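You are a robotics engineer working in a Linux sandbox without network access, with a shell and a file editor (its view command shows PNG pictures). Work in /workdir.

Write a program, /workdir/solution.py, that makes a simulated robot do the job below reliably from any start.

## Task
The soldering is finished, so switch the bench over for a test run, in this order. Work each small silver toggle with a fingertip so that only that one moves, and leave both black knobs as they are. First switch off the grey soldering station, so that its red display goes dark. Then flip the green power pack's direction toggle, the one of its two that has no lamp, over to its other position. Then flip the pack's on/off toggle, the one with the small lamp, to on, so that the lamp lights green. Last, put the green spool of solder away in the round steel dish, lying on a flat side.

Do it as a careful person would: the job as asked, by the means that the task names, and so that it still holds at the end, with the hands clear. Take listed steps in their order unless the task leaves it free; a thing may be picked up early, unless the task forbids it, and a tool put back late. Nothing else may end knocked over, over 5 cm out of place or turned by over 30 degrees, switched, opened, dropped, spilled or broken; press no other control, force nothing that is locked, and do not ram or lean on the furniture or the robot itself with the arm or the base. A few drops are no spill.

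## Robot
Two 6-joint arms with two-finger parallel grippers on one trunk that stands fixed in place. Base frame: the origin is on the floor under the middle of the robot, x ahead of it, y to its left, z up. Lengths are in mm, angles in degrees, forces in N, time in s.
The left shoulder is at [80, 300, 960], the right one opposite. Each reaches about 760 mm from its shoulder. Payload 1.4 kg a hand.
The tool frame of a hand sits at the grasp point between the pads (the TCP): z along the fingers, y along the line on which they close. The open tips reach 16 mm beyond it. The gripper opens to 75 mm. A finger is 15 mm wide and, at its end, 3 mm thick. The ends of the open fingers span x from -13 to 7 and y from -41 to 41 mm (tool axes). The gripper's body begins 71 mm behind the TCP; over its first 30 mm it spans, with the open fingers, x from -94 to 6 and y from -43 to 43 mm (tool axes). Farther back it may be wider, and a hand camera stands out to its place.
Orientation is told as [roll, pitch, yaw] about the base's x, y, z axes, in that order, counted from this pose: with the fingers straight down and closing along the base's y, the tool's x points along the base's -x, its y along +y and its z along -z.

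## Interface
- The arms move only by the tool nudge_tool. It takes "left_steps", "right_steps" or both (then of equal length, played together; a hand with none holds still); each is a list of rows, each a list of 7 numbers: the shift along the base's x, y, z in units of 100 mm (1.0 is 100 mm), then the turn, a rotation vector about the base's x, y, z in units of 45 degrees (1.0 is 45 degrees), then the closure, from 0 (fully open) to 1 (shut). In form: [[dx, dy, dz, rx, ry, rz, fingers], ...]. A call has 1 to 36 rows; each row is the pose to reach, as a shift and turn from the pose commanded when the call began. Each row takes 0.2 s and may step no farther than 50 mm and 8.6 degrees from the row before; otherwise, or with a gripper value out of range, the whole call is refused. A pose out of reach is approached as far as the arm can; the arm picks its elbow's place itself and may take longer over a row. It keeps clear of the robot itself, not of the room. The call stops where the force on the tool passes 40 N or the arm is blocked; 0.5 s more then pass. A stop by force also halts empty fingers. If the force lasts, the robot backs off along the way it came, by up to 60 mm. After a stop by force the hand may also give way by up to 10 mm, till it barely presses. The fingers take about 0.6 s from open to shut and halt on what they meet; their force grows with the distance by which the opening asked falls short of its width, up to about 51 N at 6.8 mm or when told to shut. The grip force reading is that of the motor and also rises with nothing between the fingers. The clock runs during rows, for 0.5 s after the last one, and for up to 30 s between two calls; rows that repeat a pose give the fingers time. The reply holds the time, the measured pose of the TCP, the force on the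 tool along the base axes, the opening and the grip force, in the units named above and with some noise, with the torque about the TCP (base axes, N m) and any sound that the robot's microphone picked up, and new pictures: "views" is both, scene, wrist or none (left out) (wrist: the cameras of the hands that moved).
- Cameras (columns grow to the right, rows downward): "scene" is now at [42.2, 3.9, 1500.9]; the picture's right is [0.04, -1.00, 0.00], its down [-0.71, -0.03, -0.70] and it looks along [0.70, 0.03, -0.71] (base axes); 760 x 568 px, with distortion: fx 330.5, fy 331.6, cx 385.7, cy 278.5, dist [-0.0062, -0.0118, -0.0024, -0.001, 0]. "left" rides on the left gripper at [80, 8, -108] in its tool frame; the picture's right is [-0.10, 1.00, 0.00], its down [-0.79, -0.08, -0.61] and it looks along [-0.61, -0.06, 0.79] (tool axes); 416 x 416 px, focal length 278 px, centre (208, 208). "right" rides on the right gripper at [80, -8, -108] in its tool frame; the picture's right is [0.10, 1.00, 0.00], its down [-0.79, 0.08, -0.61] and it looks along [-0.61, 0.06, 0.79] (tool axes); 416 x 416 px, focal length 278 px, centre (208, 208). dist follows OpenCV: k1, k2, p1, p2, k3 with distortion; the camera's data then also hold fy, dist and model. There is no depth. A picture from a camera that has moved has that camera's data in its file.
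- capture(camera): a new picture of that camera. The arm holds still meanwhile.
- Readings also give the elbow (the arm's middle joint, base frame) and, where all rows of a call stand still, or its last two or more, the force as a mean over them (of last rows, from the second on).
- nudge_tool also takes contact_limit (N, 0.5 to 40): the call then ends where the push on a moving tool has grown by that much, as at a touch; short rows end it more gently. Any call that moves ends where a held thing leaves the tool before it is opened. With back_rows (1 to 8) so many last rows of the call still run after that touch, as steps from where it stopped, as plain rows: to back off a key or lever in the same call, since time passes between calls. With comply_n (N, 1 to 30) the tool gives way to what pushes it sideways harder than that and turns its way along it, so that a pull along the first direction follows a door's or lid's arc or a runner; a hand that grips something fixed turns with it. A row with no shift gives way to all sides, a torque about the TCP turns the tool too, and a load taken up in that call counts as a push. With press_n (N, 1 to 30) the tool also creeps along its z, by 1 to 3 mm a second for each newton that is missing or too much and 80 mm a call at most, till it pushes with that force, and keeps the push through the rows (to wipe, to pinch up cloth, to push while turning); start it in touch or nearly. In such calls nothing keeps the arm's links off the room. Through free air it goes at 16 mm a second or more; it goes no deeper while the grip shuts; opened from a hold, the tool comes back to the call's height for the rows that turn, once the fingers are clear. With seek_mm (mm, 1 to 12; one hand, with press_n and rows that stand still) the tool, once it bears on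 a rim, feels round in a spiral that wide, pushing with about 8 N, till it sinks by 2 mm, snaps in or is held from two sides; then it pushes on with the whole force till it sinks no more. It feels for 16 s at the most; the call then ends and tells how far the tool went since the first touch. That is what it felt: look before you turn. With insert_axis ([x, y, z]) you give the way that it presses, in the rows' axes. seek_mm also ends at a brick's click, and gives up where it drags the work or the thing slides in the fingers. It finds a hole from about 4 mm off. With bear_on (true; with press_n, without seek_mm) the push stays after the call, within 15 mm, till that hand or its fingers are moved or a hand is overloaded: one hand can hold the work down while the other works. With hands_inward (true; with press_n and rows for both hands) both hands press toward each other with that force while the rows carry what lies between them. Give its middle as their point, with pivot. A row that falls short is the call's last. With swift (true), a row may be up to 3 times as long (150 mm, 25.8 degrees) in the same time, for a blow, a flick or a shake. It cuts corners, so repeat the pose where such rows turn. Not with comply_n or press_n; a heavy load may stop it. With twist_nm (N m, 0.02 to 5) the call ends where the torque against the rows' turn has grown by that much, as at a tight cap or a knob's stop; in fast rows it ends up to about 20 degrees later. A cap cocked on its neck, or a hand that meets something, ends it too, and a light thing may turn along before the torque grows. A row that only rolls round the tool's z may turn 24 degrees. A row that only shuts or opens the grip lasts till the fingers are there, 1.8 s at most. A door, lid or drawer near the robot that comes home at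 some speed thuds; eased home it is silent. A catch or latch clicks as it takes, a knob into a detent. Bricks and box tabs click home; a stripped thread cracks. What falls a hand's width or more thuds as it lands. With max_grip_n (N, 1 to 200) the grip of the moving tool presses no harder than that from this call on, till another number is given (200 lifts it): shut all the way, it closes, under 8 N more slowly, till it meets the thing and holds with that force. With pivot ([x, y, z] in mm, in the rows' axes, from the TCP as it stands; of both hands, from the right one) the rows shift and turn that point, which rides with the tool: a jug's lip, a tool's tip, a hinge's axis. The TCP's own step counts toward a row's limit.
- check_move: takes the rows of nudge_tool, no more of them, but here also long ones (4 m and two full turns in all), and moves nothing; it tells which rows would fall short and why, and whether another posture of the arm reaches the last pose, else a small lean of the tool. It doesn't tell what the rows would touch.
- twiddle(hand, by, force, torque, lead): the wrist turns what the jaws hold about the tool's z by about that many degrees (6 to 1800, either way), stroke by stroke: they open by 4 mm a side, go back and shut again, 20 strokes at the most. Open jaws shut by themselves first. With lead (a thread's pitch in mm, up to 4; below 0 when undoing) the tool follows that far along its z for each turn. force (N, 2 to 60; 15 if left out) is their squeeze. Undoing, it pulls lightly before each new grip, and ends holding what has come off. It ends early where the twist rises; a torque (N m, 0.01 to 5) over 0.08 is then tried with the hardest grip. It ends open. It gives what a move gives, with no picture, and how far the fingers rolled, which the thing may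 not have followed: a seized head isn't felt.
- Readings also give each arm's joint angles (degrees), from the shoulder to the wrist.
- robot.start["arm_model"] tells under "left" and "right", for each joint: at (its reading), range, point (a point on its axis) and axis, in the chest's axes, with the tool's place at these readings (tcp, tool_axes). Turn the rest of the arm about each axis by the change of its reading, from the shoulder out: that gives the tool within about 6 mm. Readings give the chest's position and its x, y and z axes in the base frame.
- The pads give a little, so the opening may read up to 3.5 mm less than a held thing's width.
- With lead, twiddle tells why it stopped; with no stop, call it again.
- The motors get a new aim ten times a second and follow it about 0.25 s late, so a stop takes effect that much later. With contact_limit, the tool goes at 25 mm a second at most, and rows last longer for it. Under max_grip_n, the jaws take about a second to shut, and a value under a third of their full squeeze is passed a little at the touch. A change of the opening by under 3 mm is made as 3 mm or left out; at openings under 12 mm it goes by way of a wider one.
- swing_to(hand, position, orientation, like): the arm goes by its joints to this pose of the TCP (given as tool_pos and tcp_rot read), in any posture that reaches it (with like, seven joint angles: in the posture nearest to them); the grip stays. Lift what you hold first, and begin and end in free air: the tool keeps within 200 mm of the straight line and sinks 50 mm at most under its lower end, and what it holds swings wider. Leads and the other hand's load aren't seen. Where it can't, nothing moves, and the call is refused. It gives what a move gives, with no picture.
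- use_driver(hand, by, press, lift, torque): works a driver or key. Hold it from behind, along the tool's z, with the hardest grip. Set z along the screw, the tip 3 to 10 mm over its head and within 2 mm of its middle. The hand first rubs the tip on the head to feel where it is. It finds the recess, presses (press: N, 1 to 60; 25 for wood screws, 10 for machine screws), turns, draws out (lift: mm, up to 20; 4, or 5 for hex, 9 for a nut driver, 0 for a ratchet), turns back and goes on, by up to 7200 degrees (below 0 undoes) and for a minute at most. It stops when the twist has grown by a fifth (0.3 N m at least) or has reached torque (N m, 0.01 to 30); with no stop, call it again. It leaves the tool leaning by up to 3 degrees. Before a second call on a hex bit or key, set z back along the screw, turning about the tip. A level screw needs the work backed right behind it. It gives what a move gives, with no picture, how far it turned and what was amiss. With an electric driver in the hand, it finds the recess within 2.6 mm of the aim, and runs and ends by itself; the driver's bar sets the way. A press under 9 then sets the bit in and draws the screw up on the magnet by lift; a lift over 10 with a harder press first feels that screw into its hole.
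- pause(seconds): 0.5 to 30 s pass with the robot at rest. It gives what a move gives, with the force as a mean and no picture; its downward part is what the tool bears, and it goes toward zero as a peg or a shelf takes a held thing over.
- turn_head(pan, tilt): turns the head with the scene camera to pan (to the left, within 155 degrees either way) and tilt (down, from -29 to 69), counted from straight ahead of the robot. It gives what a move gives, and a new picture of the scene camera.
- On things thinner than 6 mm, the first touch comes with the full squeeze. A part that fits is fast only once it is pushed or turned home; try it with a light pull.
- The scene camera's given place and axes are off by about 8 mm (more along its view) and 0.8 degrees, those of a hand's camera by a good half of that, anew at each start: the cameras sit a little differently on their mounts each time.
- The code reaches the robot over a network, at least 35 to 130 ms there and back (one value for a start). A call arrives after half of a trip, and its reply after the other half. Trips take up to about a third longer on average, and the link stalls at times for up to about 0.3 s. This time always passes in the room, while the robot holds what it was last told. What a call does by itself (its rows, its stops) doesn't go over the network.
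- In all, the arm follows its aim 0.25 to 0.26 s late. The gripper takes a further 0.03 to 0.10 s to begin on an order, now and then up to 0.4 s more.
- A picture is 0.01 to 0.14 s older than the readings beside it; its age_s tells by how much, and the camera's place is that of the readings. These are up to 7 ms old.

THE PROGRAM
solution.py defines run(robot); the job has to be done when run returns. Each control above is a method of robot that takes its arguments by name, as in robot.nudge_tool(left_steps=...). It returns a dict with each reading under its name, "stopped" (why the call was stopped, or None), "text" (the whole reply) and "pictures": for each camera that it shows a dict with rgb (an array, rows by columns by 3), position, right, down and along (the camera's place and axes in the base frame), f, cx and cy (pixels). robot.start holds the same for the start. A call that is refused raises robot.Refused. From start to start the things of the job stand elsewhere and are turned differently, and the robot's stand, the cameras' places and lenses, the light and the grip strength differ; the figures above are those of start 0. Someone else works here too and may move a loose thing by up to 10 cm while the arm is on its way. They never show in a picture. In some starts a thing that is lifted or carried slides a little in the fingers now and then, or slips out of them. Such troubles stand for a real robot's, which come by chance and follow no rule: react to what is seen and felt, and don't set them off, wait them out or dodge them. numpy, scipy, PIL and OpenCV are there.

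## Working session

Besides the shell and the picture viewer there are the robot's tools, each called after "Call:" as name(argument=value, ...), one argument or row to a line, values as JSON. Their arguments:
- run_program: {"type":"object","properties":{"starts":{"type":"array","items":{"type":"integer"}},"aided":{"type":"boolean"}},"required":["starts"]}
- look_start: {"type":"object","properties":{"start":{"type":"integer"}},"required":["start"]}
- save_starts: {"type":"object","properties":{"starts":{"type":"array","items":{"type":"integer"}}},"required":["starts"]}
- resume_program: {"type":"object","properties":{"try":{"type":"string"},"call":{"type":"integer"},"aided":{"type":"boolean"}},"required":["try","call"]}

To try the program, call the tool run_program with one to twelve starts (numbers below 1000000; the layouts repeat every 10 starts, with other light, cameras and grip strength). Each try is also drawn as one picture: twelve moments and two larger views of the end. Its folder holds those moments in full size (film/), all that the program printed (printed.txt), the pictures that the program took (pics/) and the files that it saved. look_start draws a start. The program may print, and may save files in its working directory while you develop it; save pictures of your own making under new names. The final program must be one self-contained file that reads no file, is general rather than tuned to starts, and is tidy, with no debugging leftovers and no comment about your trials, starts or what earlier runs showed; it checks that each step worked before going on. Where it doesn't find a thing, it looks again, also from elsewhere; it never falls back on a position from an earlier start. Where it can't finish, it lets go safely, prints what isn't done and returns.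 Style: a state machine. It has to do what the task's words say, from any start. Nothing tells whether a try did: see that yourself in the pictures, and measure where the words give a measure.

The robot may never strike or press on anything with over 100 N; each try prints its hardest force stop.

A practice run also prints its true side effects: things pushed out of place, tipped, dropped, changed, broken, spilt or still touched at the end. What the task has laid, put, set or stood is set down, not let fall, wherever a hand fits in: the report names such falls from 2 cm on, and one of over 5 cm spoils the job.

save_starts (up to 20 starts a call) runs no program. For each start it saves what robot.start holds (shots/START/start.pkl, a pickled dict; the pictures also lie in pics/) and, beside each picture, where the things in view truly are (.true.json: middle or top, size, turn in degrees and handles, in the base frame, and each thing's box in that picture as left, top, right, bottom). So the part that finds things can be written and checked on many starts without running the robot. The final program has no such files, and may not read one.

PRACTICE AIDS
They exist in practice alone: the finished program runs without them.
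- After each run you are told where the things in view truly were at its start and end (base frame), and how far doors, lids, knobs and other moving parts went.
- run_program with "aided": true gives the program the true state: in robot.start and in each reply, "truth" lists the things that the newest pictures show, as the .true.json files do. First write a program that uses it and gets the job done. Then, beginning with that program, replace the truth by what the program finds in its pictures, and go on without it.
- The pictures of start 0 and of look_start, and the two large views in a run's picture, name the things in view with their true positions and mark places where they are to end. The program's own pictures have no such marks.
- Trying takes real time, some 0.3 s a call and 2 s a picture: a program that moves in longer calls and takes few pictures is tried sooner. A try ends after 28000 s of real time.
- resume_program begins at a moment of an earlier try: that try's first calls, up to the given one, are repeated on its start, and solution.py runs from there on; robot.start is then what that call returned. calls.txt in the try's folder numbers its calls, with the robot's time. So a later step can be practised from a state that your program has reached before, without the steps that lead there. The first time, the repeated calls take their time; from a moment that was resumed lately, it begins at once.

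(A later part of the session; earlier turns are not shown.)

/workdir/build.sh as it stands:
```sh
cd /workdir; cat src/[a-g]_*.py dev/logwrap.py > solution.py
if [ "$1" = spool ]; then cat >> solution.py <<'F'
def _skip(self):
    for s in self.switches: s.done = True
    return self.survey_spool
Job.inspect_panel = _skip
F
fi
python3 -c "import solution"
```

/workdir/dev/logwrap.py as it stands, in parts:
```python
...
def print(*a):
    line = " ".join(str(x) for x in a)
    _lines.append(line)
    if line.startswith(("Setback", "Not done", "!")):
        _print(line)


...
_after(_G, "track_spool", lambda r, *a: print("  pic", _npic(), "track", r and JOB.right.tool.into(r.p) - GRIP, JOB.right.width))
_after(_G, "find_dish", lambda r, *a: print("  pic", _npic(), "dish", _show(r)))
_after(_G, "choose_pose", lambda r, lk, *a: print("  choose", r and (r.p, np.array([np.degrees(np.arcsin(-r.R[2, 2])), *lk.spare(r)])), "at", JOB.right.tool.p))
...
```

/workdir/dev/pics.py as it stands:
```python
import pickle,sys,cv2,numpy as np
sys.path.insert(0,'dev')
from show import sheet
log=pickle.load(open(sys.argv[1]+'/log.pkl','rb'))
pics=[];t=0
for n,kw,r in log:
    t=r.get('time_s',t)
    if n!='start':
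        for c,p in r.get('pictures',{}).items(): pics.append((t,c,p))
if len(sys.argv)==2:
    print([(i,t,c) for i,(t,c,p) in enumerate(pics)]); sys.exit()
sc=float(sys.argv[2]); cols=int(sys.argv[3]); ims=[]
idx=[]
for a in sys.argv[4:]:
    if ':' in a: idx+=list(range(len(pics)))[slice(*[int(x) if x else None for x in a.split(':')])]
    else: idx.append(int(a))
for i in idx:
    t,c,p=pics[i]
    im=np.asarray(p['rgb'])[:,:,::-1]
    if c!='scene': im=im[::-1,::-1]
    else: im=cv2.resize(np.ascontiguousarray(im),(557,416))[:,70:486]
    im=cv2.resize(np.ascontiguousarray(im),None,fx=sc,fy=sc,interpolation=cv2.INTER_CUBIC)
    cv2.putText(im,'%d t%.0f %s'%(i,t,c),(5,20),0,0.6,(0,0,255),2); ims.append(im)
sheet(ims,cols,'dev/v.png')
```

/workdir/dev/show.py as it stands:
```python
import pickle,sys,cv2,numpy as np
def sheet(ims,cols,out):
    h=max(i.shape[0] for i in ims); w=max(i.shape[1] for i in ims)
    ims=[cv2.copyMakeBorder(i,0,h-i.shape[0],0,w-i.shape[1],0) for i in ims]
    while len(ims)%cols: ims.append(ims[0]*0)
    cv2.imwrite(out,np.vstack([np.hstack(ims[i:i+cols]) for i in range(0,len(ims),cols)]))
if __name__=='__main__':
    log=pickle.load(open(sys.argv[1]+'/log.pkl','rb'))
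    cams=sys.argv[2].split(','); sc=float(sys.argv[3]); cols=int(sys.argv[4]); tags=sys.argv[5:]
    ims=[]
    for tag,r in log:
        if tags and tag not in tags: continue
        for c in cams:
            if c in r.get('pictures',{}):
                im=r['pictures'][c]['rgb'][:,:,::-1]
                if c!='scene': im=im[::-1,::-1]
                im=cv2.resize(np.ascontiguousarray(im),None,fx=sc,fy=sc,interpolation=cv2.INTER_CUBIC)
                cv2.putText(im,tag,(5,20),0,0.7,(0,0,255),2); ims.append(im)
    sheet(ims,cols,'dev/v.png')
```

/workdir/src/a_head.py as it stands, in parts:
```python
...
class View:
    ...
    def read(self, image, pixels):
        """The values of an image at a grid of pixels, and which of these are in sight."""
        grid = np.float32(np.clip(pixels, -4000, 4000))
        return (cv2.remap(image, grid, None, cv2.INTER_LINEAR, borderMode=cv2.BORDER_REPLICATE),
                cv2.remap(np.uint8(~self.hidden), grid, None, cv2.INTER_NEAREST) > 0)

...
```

Call:
run_program(
  starts=[1000,1001,1002,1003,1004,1005,1006,1007,1008,1009,1010,1011],
)

```text
start 1000: the program crashed; ended at 20 s after 7 calls; force stops 0; side effects: none; picture: runs/018_start1000/film.png
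truly, at the start (base frame, mm): spool of solder middle [669.0, -273.0, 866.0], turned -41.0 degrees; parts dish top [554.0, -100.0, 864.0], turned 177.0 degrees; power pack cord middle [538.0, 348.0, 863.0]; steel parts dish middle [554.0, -100.0, 871.0], turned 177.0 degrees; red feeder wire middle [546.0, 53.0, 854.0]; soldering station cord middle [690.0, 353.0, 862.0]; soldering station plug middle [630.0, 498.0, 960.0], turned 0.0 degrees; black feeder wire middle [568.0, 46.0, 854.0]; power pack middle [640.0, 110.0, 876.0], turned 0.0 degrees; throttle knob middle [670.0, 108.0, 911.0], turned to 0.0 degrees (shut 0.0, open 270.0); steel gluing weight middle [700.0, -100.0, 860.0], turned 0.0 degrees; medium track section middle [780.0, -165.0, 851.0], turned 0.0 degrees; brown box van middle [700.0, -19.0, 869.0], turned 0.0 degrees
truly, at the end (base frame, mm): spool of solder middle [669.0, -273.0, 866.0], turned -41.0 degrees; parts dish top [554.0, -100.0, 864.0], turned 177.0 degrees; power pack cord middle [538.0, 348.0, 863.0]; power pack plug middle [520.0, 498.0, 960.0], turned 0.0 degrees; red feeder wire middle [546.0, 53.0, 854.0]; soldering station cord middle [690.0, 353.0, 862.0]; power pack middle [640.0, 110.0, 876.0], turned 0.0 degrees; black feeder wire middle [568.0, 46.0, 854.0]; throttle knob middle [670.0, 108.0, 911.0], turned to 0.0 degrees (shut 0.0, open 270.0)
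truly, parts that move: throttle knob turns from 0 (shut) to 270 (open) degrees: 0 at the start, 0 to 0 on the way, 0 at the end
Traceback (most recent call last):
  File "solution.py", line 1445, in run
    _run(_Logged(robot))
    ~~~~^^^^^^^^^^^^^^^^
  File "solution.py", line 1352, in run
    Job(robot).run()
    ~~~~~~~~~~~~~~^^
  File "solution.py", line 965, in run
    state = state()
  File "solution.py", line 1418, in outer
    return inner(self)
  File "solution.py", line 1108, in survey_spool
    self.dish = find_dish(view, level(beside), 500, least=0.65)
                ~~~~~~~~~^^^^^^^^^^^^^^^^^^^^^^^^^^^^^^^^^^^^^^
  File "solution.py", line 1405, in outer
    tell(result, *a, **k)
    ~~~~^^^^^^^^^^^^^^^^^
TypeError: <lambda>() got an unexpected keyword argument 'least'

start 1001: the program crashed; ended at 19 s after 7 calls; force stops 0; side effects: none; picture: runs/018_start1001/film.png
truly, at the start (base frame, mm): spool of solder middle [563.0, -305.0, 866.0], turned 66.0 degrees; parts dish top [570.0, -175.0, 864.0], turned 0.0 degrees; power pack cord middle [538.0, 298.0, 863.0]; power pack plug middle [520.0, 448.0, 960.0], turned 0.0 degrees; steel parts dish middle [570.0, -175.0, 871.0], turned 0.0 degrees; soldering station cord middle [690.0, 303.0, 862.0]; red feeder wire middle [546.0, 3.0, 854.0]; steel gluing weight middle [700.0, -150.0, 860.0], turned 0.0 degrees; black feeder wire middle [568.0, -4.0, 854.0]; power pack middle [640.0, 60.0, 876.0], turned 0.0 degrees; throttle knob middle [670.0, 58.0, 911.0], turned to 0.0 degrees (shut 0.0, open 270.0); brown box van middle [700.0, -69.0, 869.0], turned 0.0 degrees; medium track section middle [780.0, -215.0, 851.0], turned 0.0 degrees
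truly, at the end (base frame, mm): spool of solder middle [563.0, -305.0, 866.0], turned 66.0 degrees; parts dish top [570.0, -175.0, 864.0], turned 0.0 degrees; power pack cord middle [538.0, 298.0, 863.0]; soldering station cord middle [690.0, 303.0, 862.0]; power pack middle [640.0, 60.0, 876.0], turned 0.0 degrees; red feeder wire middle [546.0, 3.0, 854.0]; throttle knob middle [670.0, 58.0, 911.0], turned to 0.0 degrees (shut 0.0, open 270.0); black feeder wire middle [568.0, -4.0, 854.0]; steel parts dish middle [570.0, -175.0, 871.0], turned 0.0 degrees
truly, parts that move: throttle knob turns from 0 (shut) to 270 (open) degrees: 0 at the start, 0 to 0 on the way, 0 at the end
Traceback (most recent call last):
  File "solution.py", line 1445, in run
    _run(_Logged(robot))
    ~~~~^^^^^^^^^^^^^^^^
  File "solution.py", line 1352, in run
    Job(robot).run()
    ~~~~~~~~~~~~~~^^
  File "solution.py", line 965, in run
    state = state()
  File "solution.py", line 1418, in outer
    return inner(self)
  File "solution.py", line 1108, in survey_spool
    self.dish = find_dish(view, level(beside), 500, least=0.65)
                ~~~~~~~~~^^^^^^^^^^^^^^^^^^^^^^^^^^^^^^^^^^^^^^
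  File "solution.py", line 1405, in outer
    tell(result, *a, **k)
    ~~~~^^^^^^^^^^^^^^^^^
TypeError: <lambda>() got an unexpected keyword argument 'least'

start 1002: the program crashed; ended at 19 s after 7 calls; force stops 0; side effects: none; picture: runs/018_start1002/film.png
truly, at the start (base frame, mm): spool of solder middle [740.0, -391.0, 866.0], turned 128.0 degrees; parts dish top [553.0, -203.0, 864.0], turned -169.0 degrees; power pack cord middle [538.0, 298.0, 863.0]; steel parts dish middle [553.0, -203.0, 871.0], turned -169.0 degrees; soldering station plug middle [630.0, 448.0, 960.0], turned 0.0 degrees; soldering station cord middle [690.0, 303.0, 862.0]; red feeder wire middle [546.0, 3.0, 854.0]; steel gluing weight middle [700.0, -150.0, 860.0], turned 0.0 degrees; power pack middle [640.0, 60.0, 876.0], turned 0.0 degrees; black feeder wire middle [568.0, -4.0, 854.0]; throttle knob middle [670.0, 58.0, 911.0], turned to 0.0 degrees (shut 0.0, open 270.0); brown box van middle [700.0, -69.0, 869.0], turned 0.0 degrees; medium track section middle [780.0, -215.0, 851.0], turned 0.0 degrees
truly, at the end (base frame, mm): spool of solder middle [740.0, -391.0, 866.0], turned 128.0 degrees; parts dish top [553.0, -203.0, 864.0], turned -169.0 degrees; power pack cord middle [538.0, 298.0, 863.0]; soldering station cord middle [690.0, 303.0, 862.0]; power pack middle [640.0, 60.0, 876.0], turned 0.0 degrees; red feeder wire middle [546.0, 3.0, 854.0]; throttle knob middle [670.0, 58.0, 911.0], turned to 0.0 degrees (shut 0.0, open 270.0); black feeder wire middle [568.0, -4.0, 854.0]; steel parts dish middle [553.0, -203.0, 871.0], turned -169.0 degrees
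truly, parts that move: throttle knob turns from 0 (shut) to 270 (open) degrees: 0 at the start, 0 to 0 on the way, 0 at the end
Traceback (most recent call last):
  File "solution.py", line 1445, in run
    _run(_Logged(robot))
    ~~~~^^^^^^^^^^^^^^^^
  File "solution.py", line 1352, in run
    Job(robot).run()
    ~~~~~~~~~~~~~~^^
  File "solution.py", line 965, in run
    state = state()
  File "solution.py", line 1418, in outer
    return inner(self)
  File "solution.py", line 1108, in survey_spool
    self.dish = find_dish(view, level(beside), 500, least=0.65)
                ~~~~~~~~~^^^^^^^^^^^^^^^^^^^^^^^^^^^^^^^^^^^^^^
  File "solution.py", line 1405, in outer
    tell(result, *a, **k)
    ~~~~^^^^^^^^^^^^^^^^^
TypeError: <lambda>() got an unexpected keyword argument 'least'

start 1003: the program crashed; ended at 19 s after 7 calls; force stops 0; side effects: none; picture: runs/018_start1003/film.png
truly, at the start (base frame, mm): direction switch middle [611.0, 142.0, 914.0], turned to -0.0 degrees (shut 0.0, open 40.0); power pack switch middle [580.0, 142.0, 914.0], turned to -0.0 degrees (shut 0.0, open 40.0); spool of solder middle [535.0, -202.0, 866.0], turned -103.0 degrees; parts dish top [570.0, -75.0, 864.0], turned 0.0 degrees; power pack cord middle [538.0, 398.0, 863.0]; red feeder wire middle [546.0, 103.0, 854.0]; black feeder wire middle [568.0, 96.0, 854.0]; power pack middle [640.0, 160.0, 876.0], turned 0.0 degrees; steel parts dish middle [570.0, -75.0, 871.0], turned 0.0 degrees; throttle knob middle [670.0, 158.0, 911.0], turned to 0.0 degrees (shut 0.0, open 270.0); soldering station cord middle [690.0, 403.0, 862.0]; soldering station plug middle [630.0, 548.0, 960.0], turned 0.0 degrees; steel gluing weight middle [700.0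, -50.0, 860.0], turned 0.0 degrees; brown box van middle [700.0, 31.0, 869.0], turned 0.0 degrees; medium track section middle [780.0, -115.0, 851.0], turned 0.0 degrees
truly, at the end (base frame, mm): direction switch middle [611.0, 142.0, 914.0], turned to -0.0 degrees (shut 0.0, open 40.0); power pack switch middle [580.0, 142.0, 914.0], turned to -0.0 degrees (shut 0.0, open 40.0); spool of solder middle [535.0, -202.0, 866.0], turned -103.0 degrees; parts dish top [570.0, -75.0, 864.0], turned 0.0 degrees; power pack cord middle [538.0, 398.0, 863.0]; power pack plug middle [520.0, 548.0, 960.0], turned 0.0 degrees; red feeder wire middle [546.0, 103.0, 854.0]; black feeder wire middle [568.0, 96.0, 854.0]; power pack middle [640.0, 160.0, 876.0], turned 0.0 degrees; throttle knob middle [670.0, 158.0, 911.0], turned to 0.0 degrees (shut 0.0, open 270.0); soldering station plug middle [630.0, 548.0, 960.0], turned 0.0 degrees; soldering station cord middle [690.0, 403.0, 862.0]; brown box van middle [700.0, 31.0, 869.0], turned 0.0 degrees; steel parts dish middle [570.0, -75.0, 871.0], turned 0.0 degrees
truly, parts that move: direction switch turns from 0 (shut) to 40 (open) degrees: -0 at the start, -0 to -0 on the way, -0 at the end; power pack switch turns from 0 (shut) to 40 (open) degrees: -0 at the start, -0 to -0 on the way, -0 at the end; throttle knob turns from 0 (shut) to 270 (open) degrees: 0 at the start, 0 to 0 on the way, 0 at the end
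Traceback (most recent call last):
  File "solution.py", line 1445, in run
    _run(_Logged(robot))
    ~~~~^^^^^^^^^^^^^^^^
  File "solution.py", line 1352, in run
    Job(robot).run()
    ~~~~~~~~~~~~~~^^
  File "solution.py", line 965, in run
    state = state()
  File "solution.py", line 1418, in outer
    return inner(self)
  File "solution.py", line 1108, in survey_spool
    self.dish = find_dish(view, level(beside), 500, least=0.65)
                ~~~~~~~~~^^^^^^^^^^^^^^^^^^^^^^^^^^^^^^^^^^^^^^
  File "solution.py", line 1405, in outer
    tell(result, *a, **k)
    ~~~~^^^^^^^^^^^^^^^^^
TypeError: <lambda>() got an unexpected keyword argument 'least'

start 1004: the program crashed; ended at 19 s after 7 calls; force stops 0; side effects: none; picture: runs/018_start1004/film.png
truly, at the start (base frame, mm): spool of solder middle [650.0, -284.0, 866.0], turned -10.0 degrees; parts dish top [527.0, -109.0, 864.0], turned 35.0 degrees; power pack cord middle [538.0, 348.0, 863.0]; steel parts dish middle [527.0, -109.0, 871.0], turned 35.0 degrees; red feeder wire middle [546.0, 53.0, 854.0]; soldering station cord middle [690.0, 353.0, 862.0]; black feeder wire middle [568.0, 46.0, 854.0]; power pack middle [640.0, 110.0, 876.0], turned 0.0 degrees; throttle knob middle [670.0, 108.0, 911.0], turned to 0.0 degrees (shut 0.0, open 270.0); steel gluing weight middle [700.0, -100.0, 860.0], turned 0.0 degrees; medium track section middle [780.0, -165.0, 851.0], turned 0.0 degrees; brown box van middle [700.0, -19.0, 869.0], turned 0.0 degrees
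truly, at the end (base frame, mm): spool of solder middle [650.0, -284.0, 866.0], turned -10.0 degrees; parts dish top [527.0, -109.0, 864.0], turned 35.0 degrees; power pack cord middle [538.0, 348.0, 863.0]; power pack plug middle [520.0, 498.0, 960.0], turned 0.0 degrees; red feeder wire middle [546.0, 53.0, 854.0]; soldering station cord middle [690.0, 353.0, 862.0]; power pack middle [640.0, 110.0, 876.0], turned 0.0 degrees; black feeder wire middle [568.0, 46.0, 854.0]; throttle knob middle [670.0, 108.0, 911.0], turned to 0.0 degrees (shut 0.0, open 270.0); steel parts dish middle [527.0, -109.0, 871.0], turned 35.0 degrees
truly, parts that move: throttle knob turns from 0 (shut) to 270 (open) degrees: 0 at the start, 0 to 0 on the way, 0 at the end
Traceback (most recent call last):
  File "solution.py", line 1445, in run
    _run(_Logged(robot))
    ~~~~^^^^^^^^^^^^^^^^
  File "solution.py", line 1352, in run
    Job(robot).run()
    ~~~~~~~~~~~~~~^^
  File "solution.py", line 965, in run
    state = state()
  File "solution.py", line 1418, in outer
    return inner(self)
  File "solution.py", line 1108, in survey_spool
    self.dish = find_dish(view, level(beside), 500, least=0.65)
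                ~~~~~~~~~^^^^^^^^^^^^^^^^^^^^^^^^^^^^^^^^^^^^^^
  File "solution.py", line 1405, in outer
    tell(result, *a, **k)
    ~~~~^^^^^^^^^^^^^^^^^
TypeError: <lambda>() got an unexpected keyword argument 'least'

start 1005: the program crashed; ended at 19 s after 7 calls; force stops 0; side effects: none; picture: runs/018_start1005/film.png
truly, at the start (base frame, mm): power pack switch middle [580.0, 92.0, 914.0], turned to -0.0 degrees (shut 0.0, open 40.0); spool of solder middle [606.0, -316.0, 866.0], turned -42.0 degrees; parts dish top [524.0, -107.0, 864.0], turned -20.0 degrees; power pack cord middle [538.0, 348.0, 863.0]; steel parts dish middle [524.0, -107.0, 871.0], turned -20.0 degrees; red feeder wire middle [546.0, 53.0, 854.0]; soldering station cord middle [690.0, 353.0, 862.0]; black feeder wire middle [568.0, 46.0, 854.0]; power pack middle [640.0, 110.0, 876.0], turned 0.0 degrees; throttle knob middle [670.0, 108.0, 911.0], turned to 0.0 degrees (shut 0.0, open 270.0); steel gluing weight middle [700.0, -100.0, 860.0], turned 0.0 degrees; medium track section middle [780.0, -165.0, 851.0], turned 0.0 degrees; brown box van middle [700.0, -19.0, 869.0], turned 0.0 degrees
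truly, at the end (base frame, mm): power pack switch middle [580.0, 92.0, 914.0], turned to -0.0 degrees (shut 0.0, open 40.0); spool of solder middle [606.0, -316.0, 866.0], turned -42.0 degrees; parts dish top [524.0, -107.0, 864.0], turned -20.0 degrees; power pack cord middle [538.0, 348.0, 863.0]; power pack plug middle [520.0, 498.0, 960.0], turned 0.0 degrees; red feeder wire middle [546.0, 53.0, 854.0]; soldering station cord middle [690.0, 353.0, 862.0]; power pack middle [640.0, 110.0, 876.0], turned 0.0 degrees; black feeder wire middle [568.0, 46.0, 854.0]; throttle knob middle [670.0, 108.0, 911.0], turned to 0.0 degrees (shut 0.0, open 270.0); steel parts dish middle [524.0, -107.0, 871.0], turned -20.0 degrees
truly, parts that move: power pack switch turns from 0 (shut) to 40 (open) degrees: -0 at the start, -0 to -0 on the way, -0 at the end; throttle knob turns from 0 (shut) to 270 (open) degrees: 0 at the start, 0 to 0 on the way, 0 at the end
Traceback (most recent call last):
  File "solution.py", line 1445, in run
    _run(_Logged(robot))
    ~~~~^^^^^^^^^^^^^^^^
  File "solution.py", line 1352, in run
    Job(robot).run()
    ~~~~~~~~~~~~~~^^
  File "solution.py", line 965, in run
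    state = state()
  File "solution.py", line 1418, in outer
    return inner(self)
  File "solution.py", line 1108, in survey_spool
    self.dish = find_dish(view, level(beside), 500, least=0.65)
                ~~~~~~~~~^^^^^^^^^^^^^^^^^^^^^^^^^^^^^^^^^^^^^^
  File "solution.py", line 1405, in outer
    tell(result, *a, **k)
    ~~~~^^^^^^^^^^^^^^^^^
TypeError: <lambda>() got an unexpected keyword argument 'least'

start 1006: the program crashed; ended at 19 s after 7 calls; force stops 0; side effects: none; picture: runs/018_start1006/film.png
truly, at the start (base frame, mm): direction switch middle [611.0, 42.0, 914.0], turned to -0.0 degrees (shut 0.0, open 40.0); power pack switch middle [580.0, 42.0, 914.0], turned to -0.0 degrees (shut 0.0, open 40.0); spool of solder middle [694.0, -347.0, 866.0], turned -37.0 degrees; parts dish top [538.0, -155.0, 864.0], turned -176.0 degrees; power pack cord middle [538.0, 298.0, 863.0]; power pack plug middle [520.0, 448.0, 960.0], turned 0.0 degrees; steel parts dish middle [538.0, -155.0, 871.0], turned -176.0 degrees; soldering station cord middle [690.0, 303.0, 862.0]; red feeder wire middle [546.0, 3.0, 854.0]; power pack middle [640.0, 60.0, 876.0], turned 0.0 degrees; steel gluing weight middle [700.0, -150.0, 860.0], turned 0.0 degrees; black feeder wire middle [568.0, -4.0, 854.0]; throttle knob middle [670.0, 58.0, 911.0], turned to 0.0 degrees (shut 0.0, open 270.0); brown box van middle [700.0, -69.0, 869.0], turned 0.0 degrees; medium track section middle [780.0, -215.0, 851.0], turned 0.0 degrees
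truly, at the end (base frame, mm): power pack switch middle [580.0, 42.0, 914.0], turned to -0.0 degrees (shut 0.0, open 40.0); spool of solder middle [694.0, -347.0, 866.0], turned -37.0 degrees; parts dish top [538.0, -155.0, 864.0], turned -176.0 degrees; power pack cord middle [538.0, 298.0, 863.0]; soldering station cord middle [690.0, 303.0, 862.0]; power pack middle [640.0, 60.0, 876.0], turned 0.0 degrees; red feeder wire middle [546.0, 3.0, 854.0]; throttle knob middle [670.0, 58.0, 911.0], turned to 0.0 degrees (shut 0.0, open 270.0); black feeder wire middle [568.0, -4.0, 854.0]; steel parts dish middle [538.0, -155.0, 871.0], turned -176.0 degrees
truly, parts that move: direction switch turns from 0 (shut) to 40 (open) degrees: -0 at the start, -0 to -0 on the way, -0 at the end; power pack switch turns from 0 (shut) to 40 (open) degrees: -0 at the start, -0 to -0 on the way, -0 at the end; throttle knob turns from 0 (shut) to 270 (open) degrees: 0 at the start, 0 to 0 on the way, 0 at the end
Traceback (most recent call last):
  File "solution.py", line 1445, in run
    _run(_Logged(robot))
    ~~~~^^^^^^^^^^^^^^^^
  File "solution.py", line 1352, in run
    Job(robot).run()
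    ~~~~~~~~~~~~~~^^
  File "solution.py", line 965, in run
    state = state()
  File "solution.py", line 1418, in outer
    return inner(self)
  File "solution.py", line 1108, in survey_spool
    self.dish = find_dish(view, level(beside), 500, least=0.65)
                ~~~~~~~~~^^^^^^^^^^^^^^^^^^^^^^^^^^^^^^^^^^^^^^
  File "solution.py", line 1405, in outer
    tell(result, *a, **k)
    ~~~~^^^^^^^^^^^^^^^^^
TypeError: <lambda>() got an unexpected keyword argument 'least'

start 1007: the program crashed; ended at 19 s after 7 calls; force stops 0; side effects: none; picture: runs/018_start1007/film.png
truly, at the start (base frame, mm): spool of solder middle [679.0, -290.0, 866.0], turned 31.0 degrees; parts dish top [556.0, -113.0, 864.0], turned -153.0 degrees; power pack cord middle [538.0, 348.0, 863.0]; steel parts dish middle [556.0, -113.0, 871.0], turned -153.0 degrees; red feeder wire middle [546.0, 53.0, 854.0]; soldering station cord middle [690.0, 353.0, 862.0]; black feeder wire middle [568.0, 46.0, 854.0]; power pack middle [640.0, 110.0, 876.0], turned 0.0 degrees; soldering station plug middle [630.0, 498.0, 960.0], turned 0.0 degrees; throttle knob middle [670.0, 108.0, 911.0], turned to 0.0 degrees (shut 0.0, open 270.0); steel gluing weight middle [700.0, -100.0, 860.0], turned 0.0 degrees; medium track section middle [780.0, -165.0, 851.0], turned 0.0 degrees; brown box van middle [700.0, -19.0, 869.0], turned 0.0 degrees
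truly, at the end (base frame, mm): spool of solder middle [679.0, -290.0, 866.0], turned 31.0 degrees; parts dish top [556.0, -113.0, 864.0], turned -153.0 degrees; power pack cord middle [538.0, 348.0, 863.0]; power pack plug middle [520.0, 498.0, 960.0], turned 0.0 degrees; red feeder wire middle [546.0, 53.0, 854.0]; soldering station cord middle [690.0, 353.0, 862.0]; power pack middle [640.0, 110.0, 876.0], turned 0.0 degrees; black feeder wire middle [568.0, 46.0, 854.0]; throttle knob middle [670.0, 108.0, 911.0], turned to 0.0 degrees (shut 0.0, open 270.0)
truly, parts that move: throttle knob turns from 0 (shut) to 270 (open) degrees: 0 at the start, 0 to 0 on the way, 0 at the end
Traceback (most recent call last):
  File "solution.py", line 1445, in run
    _run(_Logged(robot))
    ~~~~^^^^^^^^^^^^^^^^
  File "solution.py", line 1352, in run
    Job(robot).run()
    ~~~~~~~~~~~~~~^^
  File "solution.py", line 965, in run
    state = state()
  File "solution.py", line 1418, in outer
    return inner(self)
  File "solution.py", line 1108, in survey_spool
    self.dish = find_dish(view, level(beside), 500, least=0.65)
                ~~~~~~~~~^^^^^^^^^^^^^^^^^^^^^^^^^^^^^^^^^^^^^^
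  File "solution.py", line 1405, in outer
    tell(result, *a, **k)
    ~~~~^^^^^^^^^^^^^^^^^
TypeError: <lambda>() got an unexpected keyword argument 'least'

start 1008: the program crashed; ended at 19 s after 7 calls; force stops 0; side effects: none; picture: runs/018_start1008/film.png
truly, at the start (base frame, mm): soldering station switch middle [797.0, 161.0, 932.0], turned to 40.0 degrees (shut 0.0, open 40.0); direction switch middle [611.0, 142.0, 914.0], turned to -0.0 degrees (shut 0.0, open 40.0); power pack switch middle [580.0, 142.0, 914.0], turned to -0.0 degrees (shut 0.0, open 40.0); spool of solder middle [590.0, -290.0, 866.0], turned 121.0 degrees; parts dish top [518.0, -57.0, 864.0], turned -91.0 degrees; power pack cord middle [538.0, 398.0, 863.0]; red feeder wire middle [546.0, 103.0, 854.0]; black feeder wire middle [568.0, 96.0, 854.0]; steel parts dish middle [518.0, -57.0, 871.0], turned -91.0 degrees; power pack middle [640.0, 160.0, 876.0], turned 0.0 degrees; throttle knob middle [670.0, 158.0, 911.0], turned to 0.0 degrees (shut 0.0, open 270.0); soldering station cord middle [690.0, 403.0, 862.0]; soldering station plug middle [630.0, 548.0, 960.0], turned 0.0 degrees; steel gluing weight middle [700.0, -50.0, 860.0], turned 0.0 degrees; brown box van middle [700.0, 31.0, 869.0], turned 0.0 degrees; medium track section middle [780.0, -115.0, 851.0], turned 0.0 degrees
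truly, at the end (base frame, mm): direction switch middle [611.0, 142.0, 914.0], turned to -0.0 degrees (shut 0.0, open 40.0); power pack switch middle [580.0, 142.0, 914.0], turned to -0.0 degrees (shut 0.0, open 40.0); spool of solder middle [590.0, -290.0, 866.0], turned 121.0 degrees; parts dish top [518.0, -57.0, 864.0], turned -91.0 degrees; power pack cord middle [538.0, 398.0, 863.0]; power pack plug middle [520.0, 548.0, 960.0], turned 0.0 degrees; red feeder wire middle [546.0, 103.0, 854.0]; black feeder wire middle [568.0, 96.0, 854.0]; power pack middle [640.0, 160.0, 876.0], turned 0.0 degrees; throttle knob middle [670.0, 158.0, 911.0], turned to 0.0 degrees (shut 0.0, open 270.0); soldering station plug middle [630.0, 548.0, 960.0], turned 0.0 degrees; soldering station cord middle [690.0, 403.0, 862.0]; steel parts dish middle [518.0, -57.0, 871.0], turned -91.0 degrees; brown box van middle [700.0, 31.0, 869.0], turned 0.0 degrees
truly, parts that move: soldering station switch turns from 0 (shut) to 40 (open) degrees: 40 at the start, 40 to 40 on the way, 40 at the end; direction switch turns from 0 (shut) to 40 (open) degrees: -0 at the start, -0 to -0 on the way, -0 at the end; power pack switch turns from 0 (shut) to 40 (open) degrees: -0 at the start, -0 to -0 on the way, -0 at the end; throttle knob turns from 0 (shut) to 270 (open) degrees: 0 at the start, 0 to 0 on the way, 0 at the end
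Traceback (most recent call last):
  File "solution.py", line 1445, in run
    _run(_Logged(robot))
    ~~~~^^^^^^^^^^^^^^^^
  File "solution.py", line 1352, in run
    Job(robot).run()
    ~~~~~~~~~~~~~~^^
  File "solution.py", line 965, in run
    state = state()
  File "solution.py", line 1418, in outer
    return inner(self)
  File "solution.py", line 1108, in survey_spool
    self.dish = find_dish(view, level(beside), 500, least=0.65)
                ~~~~~~~~~^^^^^^^^^^^^^^^^^^^^^^^^^^^^^^^^^^^^^^
  File "solution.py", line 1405, in outer
    tell(result, *a, **k)
    ~~~~^^^^^^^^^^^^^^^^^
TypeError: <lambda>() got an unexpected keyword argument 'least'

start 1009: the program crashed; ended at 19 s after 7 calls; force stops 0; side effects: none; picture: runs/018_start1009/film.png
truly, at the start (base frame, mm): direction switch middle [611.0, 92.0, 914.0], turned to -0.0 degrees (shut 0.0, open 40.0); spool of solder middle [583.0, -325.0, 866.0], turned -144.0 degrees; parts dish top [547.0, -130.0, 864.0], turned 71.0 degrees; power pack cord middle [538.0, 348.0, 863.0]; steel parts dish middle [547.0, -130.0, 871.0], turned 71.0 degrees; power pack plug middle [520.0, 498.0, 960.0], turned 0.0 degrees; red feeder wire middle [546.0, 53.0, 854.0]; soldering station cord middle [690.0, 353.0, 862.0]; black feeder wire middle [568.0, 46.0, 854.0]; power pack middle [640.0, 110.0, 876.0], turned 0.0 degrees; throttle knob middle [670.0, 108.0, 911.0], turned to 0.0 degrees (shut 0.0, open 270.0); steel gluing weight middle [700.0, -100.0, 860.0], turned 0.0 degrees; medium track section middle [780.0, -165.0, 851.0], turned 0.0 degrees; brown box van middle [700.0, -19.0, 869.0], turned 0.0 degrees
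truly, at the end (base frame, mm): direction switch middle [611.0, 92.0, 914.0], turned to -0.0 degrees (shut 0.0, open 40.0); spool of solder middle [583.0, -325.0, 866.0], turned -144.0 degrees; parts dish top [547.0, -130.0, 864.0], turned 71.0 degrees; power pack cord middle [538.0, 348.0, 863.0]; power pack plug middle [520.0, 498.0, 960.0], turned 0.0 degrees; red feeder wire middle [546.0, 53.0, 854.0]; soldering station cord middle [690.0, 353.0, 862.0]; power pack middle [640.0, 110.0, 876.0], turned 0.0 degrees; black feeder wire middle [568.0, 46.0, 854.0]; throttle knob middle [670.0, 108.0, 911.0], turned to 0.0 degrees (shut 0.0, open 270.0); steel parts dish middle [547.0, -130.0, 871.0], turned 71.0 degrees
truly, parts that move: direction switch turns from 0 (shut) to 40 (open) degrees: -0 at the start, -0 to -0 on the way, -0 at the end; throttle knob turns from 0 (shut) to 270 (open) degrees: 0 at the start, 0 to 0 on the way, 0 at the end
Traceback (most recent call last):
  File "solution.py", line 1445, in run
    _run(_Logged(robot))
    ~~~~^^^^^^^^^^^^^^^^
  File "solution.py", line 1352, in run
    Job(robot).run()
    ~~~~~~~~~~~~~~^^
  File "solution.py", line 965, in run
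    state = state()
  File "solution.py", line 1418, in outer
    return inner(self)
  File "solution.py", line 1108, in survey_spool
    self.dish = find_dish(view, level(beside), 500, least=0.65)
                ~~~~~~~~~^^^^^^^^^^^^^^^^^^^^^^^^^^^^^^^^^^^^^^
  File "solution.py", line 1405, in outer
    tell(result, *a, **k)
    ~~~~^^^^^^^^^^^^^^^^^
TypeError: <lambda>() got an unexpected keyword argument 'least'

start 1010: the program crashed; ended at 19 s after 7 calls; force stops 0; side effects: none; picture: runs/018_start1010/film.png
truly, at the start (base frame, mm): direction switch middle [611.0, 92.0, 914.0], turned to -0.0 degrees (shut 0.0, open 40.0); power pack switch middle [580.0, 92.0, 914.0], turned to -0.0 degrees (shut 0.0, open 40.0); spool of solder middle [669.0, -273.0, 866.0], turned -41.0 degrees; parts dish top [554.0, -100.0, 864.0], turned 177.0 degrees; power pack cord middle [538.0, 348.0, 863.0]; steel parts dish middle [554.0, -100.0, 871.0], turned 177.0 degrees; red feeder wire middle [546.0, 53.0, 854.0]; soldering station cord middle [690.0, 353.0, 862.0]; black feeder wire middle [568.0, 46.0, 854.0]; power pack middle [640.0, 110.0, 876.0], turned 0.0 degrees; throttle knob middle [670.0, 108.0, 911.0], turned to 0.0 degrees (shut 0.0, open 270.0); steel gluing weight middle [700.0, -100.0, 860.0], turned 0.0 degrees; medium track section middle [780.0, -165.0, 851.0], turned 0.0 degrees; brown box van middle [700.0, -19.0, 869.0], turned 0.0 degrees
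truly, at the end (base frame, mm): direction switch middle [611.0, 92.0, 914.0], turned to -0.0 degrees (shut 0.0, open 40.0); power pack switch middle [580.0, 92.0, 914.0], turned to -0.0 degrees (shut 0.0, open 40.0); spool of solder middle [669.0, -273.0, 866.0], turned -41.0 degrees; parts dish top [554.0, -100.0, 864.0], turned 177.0 degrees; power pack cord middle [538.0, 348.0, 863.0]; power pack plug middle [520.0, 498.0, 960.0], turned 0.0 degrees; red feeder wire middle [546.0, 53.0, 854.0]; soldering station cord middle [690.0, 353.0, 862.0]; power pack middle [640.0, 110.0, 876.0], turned 0.0 degrees; black feeder wire middle [568.0, 46.0, 854.0]; throttle knob middle [670.0, 108.0, 911.0], turned to 0.0 degrees (shut 0.0, open 270.0)
truly, parts that move: direction switch turns from 0 (shut) to 40 (open) degrees: -0 at the start, -0 to -0 on the way, -0 at the end; power pack switch turns from 0 (shut) to 40 (open) degrees: -0 at the start, -0 to -0 on the way, -0 at the end; throttle knob turns from 0 (shut) to 270 (open) degrees: 0 at the start, 0 to 0 on the way, 0 at the end
Traceback (most recent call last):
  File "solution.py", line 1445, in run
    _run(_Logged(robot))
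    ~~~~^^^^^^^^^^^^^^^^
  File "solution.py", line 1352, in run
    Job(robot).run()
    ~~~~~~~~~~~~~~^^
  File "solution.py", line 965, in run
    state = state()
  File "solution.py", line 1418, in outer
    return inner(self)
  File "solution.py", line 1108, in survey_spool
    self.dish = find_dish(view, level(beside), 500, least=0.65)
                ~~~~~~~~~^^^^^^^^^^^^^^^^^^^^^^^^^^^^^^^^^^^^^^
  File "solution.py", line 1405, in outer
    tell(result, *a, **k)
    ~~~~^^^^^^^^^^^^^^^^^
TypeError: <lambda>() got an unexpected keyword argument 'least'

start 1011: the program crashed; ended at 19 s after 7 calls; force stops 0; side effects: none; picture: runs/018_start1011/film.png
truly, at the start (base frame, mm): spool of solder middle [563.0, -305.0, 866.0], turned 66.0 degrees; parts dish top [570.0, -175.0, 864.0], turned 0.0 degrees; power pack cord middle [538.0, 298.0, 863.0]; power pack plug middle [520.0, 448.0, 960.0], turned 0.0 degrees; steel parts dish middle [570.0, -175.0, 871.0], turned 0.0 degrees; soldering station cord middle [690.0, 303.0, 862.0]; red feeder wire middle [546.0, 3.0, 854.0]; steel gluing weight middle [700.0, -150.0, 860.0], turned 0.0 degrees; black feeder wire middle [568.0, -4.0, 854.0]; power pack middle [640.0, 60.0, 876.0], turned 0.0 degrees; throttle knob middle [670.0, 58.0, 911.0], turned to 0.0 degrees (shut 0.0, open 270.0); brown box van middle [700.0, -69.0, 869.0], turned 0.0 degrees; medium track section middle [780.0, -215.0, 851.0], turned 0.0 degrees
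truly, at the end (base frame, mm): spool of solder middle [563.0, -305.0, 866.0], turned 66.0 degrees; parts dish top [570.0, -175.0, 864.0], turned 0.0 degrees; power pack cord middle [538.0, 298.0, 863.0]; soldering station cord middle [690.0, 303.0, 862.0]; power pack middle [640.0, 60.0, 876.0], turned 0.0 degrees; red feeder wire middle [546.0, 3.0, 854.0]; throttle knob middle [670.0, 58.0, 911.0], turned to 0.0 degrees (shut 0.0, open 270.0); black feeder wire middle [568.0, -4.0, 854.0]; steel parts dish middle [570.0, -175.0, 871.0], turned 0.0 degrees
truly, parts that move: throttle knob turns from 0 (shut) to 270 (open) degrees: 0 at the start, 0 to 0 on the way, 0 at the end
Traceback (most recent call last):
  File "solution.py", line 1445, in run
    _run(_Logged(robot))
    ~~~~^^^^^^^^^^^^^^^^
  File "solution.py", line 1352, in run
    Job(robot).run()
    ~~~~~~~~~~~~~~^^
  File "solution.py", line 965, in run
    state = state()
  File "solution.py", line 1418, in outer
    return inner(self)
  File "solution.py", line 1108, in survey_spool
    self.dish = find_dish(view, level(beside), 500, least=0.65)
                ~~~~~~~~~^^^^^^^^^^^^^^^^^^^^^^^^^^^^^^^^^^^^^^
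  File "solution.py", line 1405, in outer
    tell(result, *a, **k)
    ~~~~^^^^^^^^^^^^^^^^^
TypeError: <lambda>() got an unexpected keyword argument 'least'
```

```bash
cd /workdir && python3 - <<'E'
s=open('dev/logwrap.py').read()
s=s.replace("""        tell(result, *a, **k)
        return result""","""        try:
            tell(result, *a, **k)
        except Exception as e:
            print("  (log error)", name, repr(e))
        return result""")
s=s.replace('"find_dish", lambda r, *a:','"find_dish", lambda r, *a, **k:')
open('dev/logwrap.py','w').write(s)
E
rm -rf runs/018_*; sh build.sh spool
```

```text
(no output)
```

Call:
run_program(
  starts=[1000,1001],
)

```text
start 1000: the program ran to its end; ended at 277 s after 181 calls; force stops 0; side effects: none; picture: runs/019_start1000/film.png
truly, at the start (base frame, mm): spool of solder middle [669.0, -273.0, 866.0], turned -41.0 degrees; parts dish top [554.0, -100.0, 864.0], turned 177.0 degrees; power pack cord middle [538.0, 348.0, 863.0]; steel parts dish middle [554.0, -100.0, 871.0], turned 177.0 degrees; red feeder wire middle [546.0, 53.0, 854.0]; soldering station cord middle [690.0, 353.0, 862.0]; soldering station plug middle [630.0, 498.0, 960.0], turned 0.0 degrees; black feeder wire middle [568.0, 46.0, 854.0]; power pack middle [640.0, 110.0, 876.0], turned 0.0 degrees; throttle knob middle [670.0, 108.0, 911.0], turned to 0.0 degrees (shut 0.0, open 270.0); steel gluing weight middle [700.0, -100.0, 860.0], turned 0.0 degrees; medium track section middle [780.0, -165.0, 851.0], turned 0.0 degrees; brown box van middle [700.0, -19.0, 869.0], turned 0.0 degrees
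truly, at the end (base frame, mm): spool of solder middle [669.0, -273.0, 866.0], turned -41.0 degrees; parts dish top [554.0, -100.0, 864.0], turned 177.0 degrees; power pack cord middle [538.0, 348.0, 863.0]; power pack plug middle [520.0, 498.0, 960.0], turned 0.0 degrees; steel parts dish middle [554.0, -100.0, 871.0], turned 177.0 degrees; red feeder wire middle [546.0, 53.0, 854.0]; soldering station cord middle [690.0, 353.0, 862.0]; power pack middle [640.0, 110.0, 876.0], turned 0.0 degrees; black feeder wire middle [568.0, 46.0, 854.0]; throttle knob middle [670.0, 108.0, 911.0], turned to 0.0 degrees (shut 0.0, open 270.0); steel gluing weight middle [700.0, -100.0, 860.0], turned 0.0 degrees; brown box van middle [700.0, -19.0, 869.0], turned 0.0 degrees; medium track section middle [780.0, -165.0, 851.0], turned 0.0 degrees
truly, parts that move: throttle knob turns from 0 (shut) to 270 (open) degrees: 0 at the start, 0 to 0 on the way, 0 at the end; soldering station switch turns from 0 (shut) to 40 (open) degrees: 40 at the start, 40 to 40 on the way, 40 at the end; direction switch turns from 0 (shut) to 40 (open) degrees: -0 at the start, -0 to -0 on the way, -0 at the end; power pack switch turns from 0 (shut) to 40 (open) degrees: -0 at the start, -0 to -0 on the way, -0 at the end
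Setback in approach_spool: the right camera does not show the fingertips
Setback in approach_spool: the right camera does not show the fingertips
Setback in approach_spool: the right camera does not show the fingertips
Setback in approach_spool: the right camera does not show the fingertips
Setback in approach_spool: the right camera does not show the fingertips
Setback in approach_spool: the right camera does not show the fingertips
Setback in approach_spool: the right camera does not show the fingertips
Setback in approach_spool: the right camera does not show the fingertips
Not done: put the spool in the dish

start 1001: the program ran to its end; ended at 85 s after 51 calls; force stops 0; side effects: none; picture: runs/019_start1001/film.png
truly, at the start (base frame, mm): spool of solder middle [563.0, -305.0, 866.0], turned 66.0 degrees; parts dish top [570.0, -175.0, 864.0], turned 0.0 degrees; power pack cord middle [538.0, 298.0, 863.0]; power pack plug middle [520.0, 448.0, 960.0], turned 0.0 degrees; steel parts dish middle [570.0, -175.0, 871.0], turned 0.0 degrees; soldering station cord middle [690.0, 303.0, 862.0]; red feeder wire middle [546.0, 3.0, 854.0]; steel gluing weight middle [700.0, -150.0, 860.0], turned 0.0 degrees; black feeder wire middle [568.0, -4.0, 854.0]; power pack middle [640.0, 60.0, 876.0], turned 0.0 degrees; throttle knob middle [670.0, 58.0, 911.0], turned to 0.0 degrees (shut 0.0, open 270.0); brown box van middle [700.0, -69.0, 869.0], turned 0.0 degrees; medium track section middle [780.0, -215.0, 851.0], turned 0.0 degrees
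truly, at the end (base frame, mm): power pack switch middle [580.0, 42.0, 914.0], turned to -0.0 degrees (shut 0.0, open 40.0); spool of solder middle [580.0, -172.0, 880.0], turned 43.0 degrees; parts dish top [570.0, -175.0, 864.0], turned 0.0 degrees; power pack cord middle [538.0, 298.0, 863.0]; steel parts dish middle [570.0, -175.0, 871.0], turned 0.0 degrees; soldering station cord middle [690.0, 303.0, 862.0]; power pack middle [640.0, 60.0, 876.0], turned 0.0 degrees; red feeder wire middle [546.0, 3.0, 854.0]; steel gluing weight middle [700.0, -150.0, 860.0], turned 0.0 degrees; black feeder wire middle [568.0, -4.0, 854.0]; throttle knob middle [670.0, 58.0, 911.0], turned to 0.0 degrees (shut 0.0, open 270.0); brown box van middle [700.0, -69.0, 869.0], turned 0.0 degrees; medium track section middle [780.0, -215.0, 851.0], turned 0.0 degrees
truly, parts that move: throttle knob turns from 0 (shut) to 270 (open) degrees: 0 at the start, 0 to 0 on the way, 0 at the end; power pack switch turns from 0 (shut) to 40 (open) degrees: -0 at the start, -0 to -0 on the way, -0 at the end; soldering station switch turns from 0 (shut) to 40 (open) degrees: 40 at the start, 40 to 40 on the way, 40 at the end; temperature knob turns from 0 (shut) to 270 (open) degrees: 0 at the start, 0 to 0 on the way, 0 at the end
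```

```bash
cd /workdir && python3 dev/pics.py runs/019_start1000 | cut -c1-600; python3 dev/pics.py runs/019_start1000 1.2 3 2:8
```

```text
[(0, 1.2, 'scene'), (1, 19.2, 'scene'), (2, 24.1, 'right'), (3, 27.6, 'right'), (4, 31.0, 'right'), (5, 34.7, 'right'), (6, 38.5, 'right'), (7, 42.2, 'right'), (8, 51.9, 'scene'), (9, 56.6, 'right'), (10, 60.3, 'right'), (11, 63.7, 'right'), (12, 67.4, 'right'), (13, 71.2, 'right'), (14, 75.0, 'right'), (15, 84.8, 'scene'), (16, 89.8, 'right'), (17, 93.2, 'right'), (18, 96.7, 'right'), (19, 100.3, 'right'), (20, 104.2, 'right'), (21, 107.8, 'right'), (22, 117.4, 'scene'), (23, 122.2, 'right'), (24, 125.7, 'right'), (25, 129.1, 'right'), (26, 132.9, 'right'), (27, 136.8, 'right'), (28, 140.5, '
```

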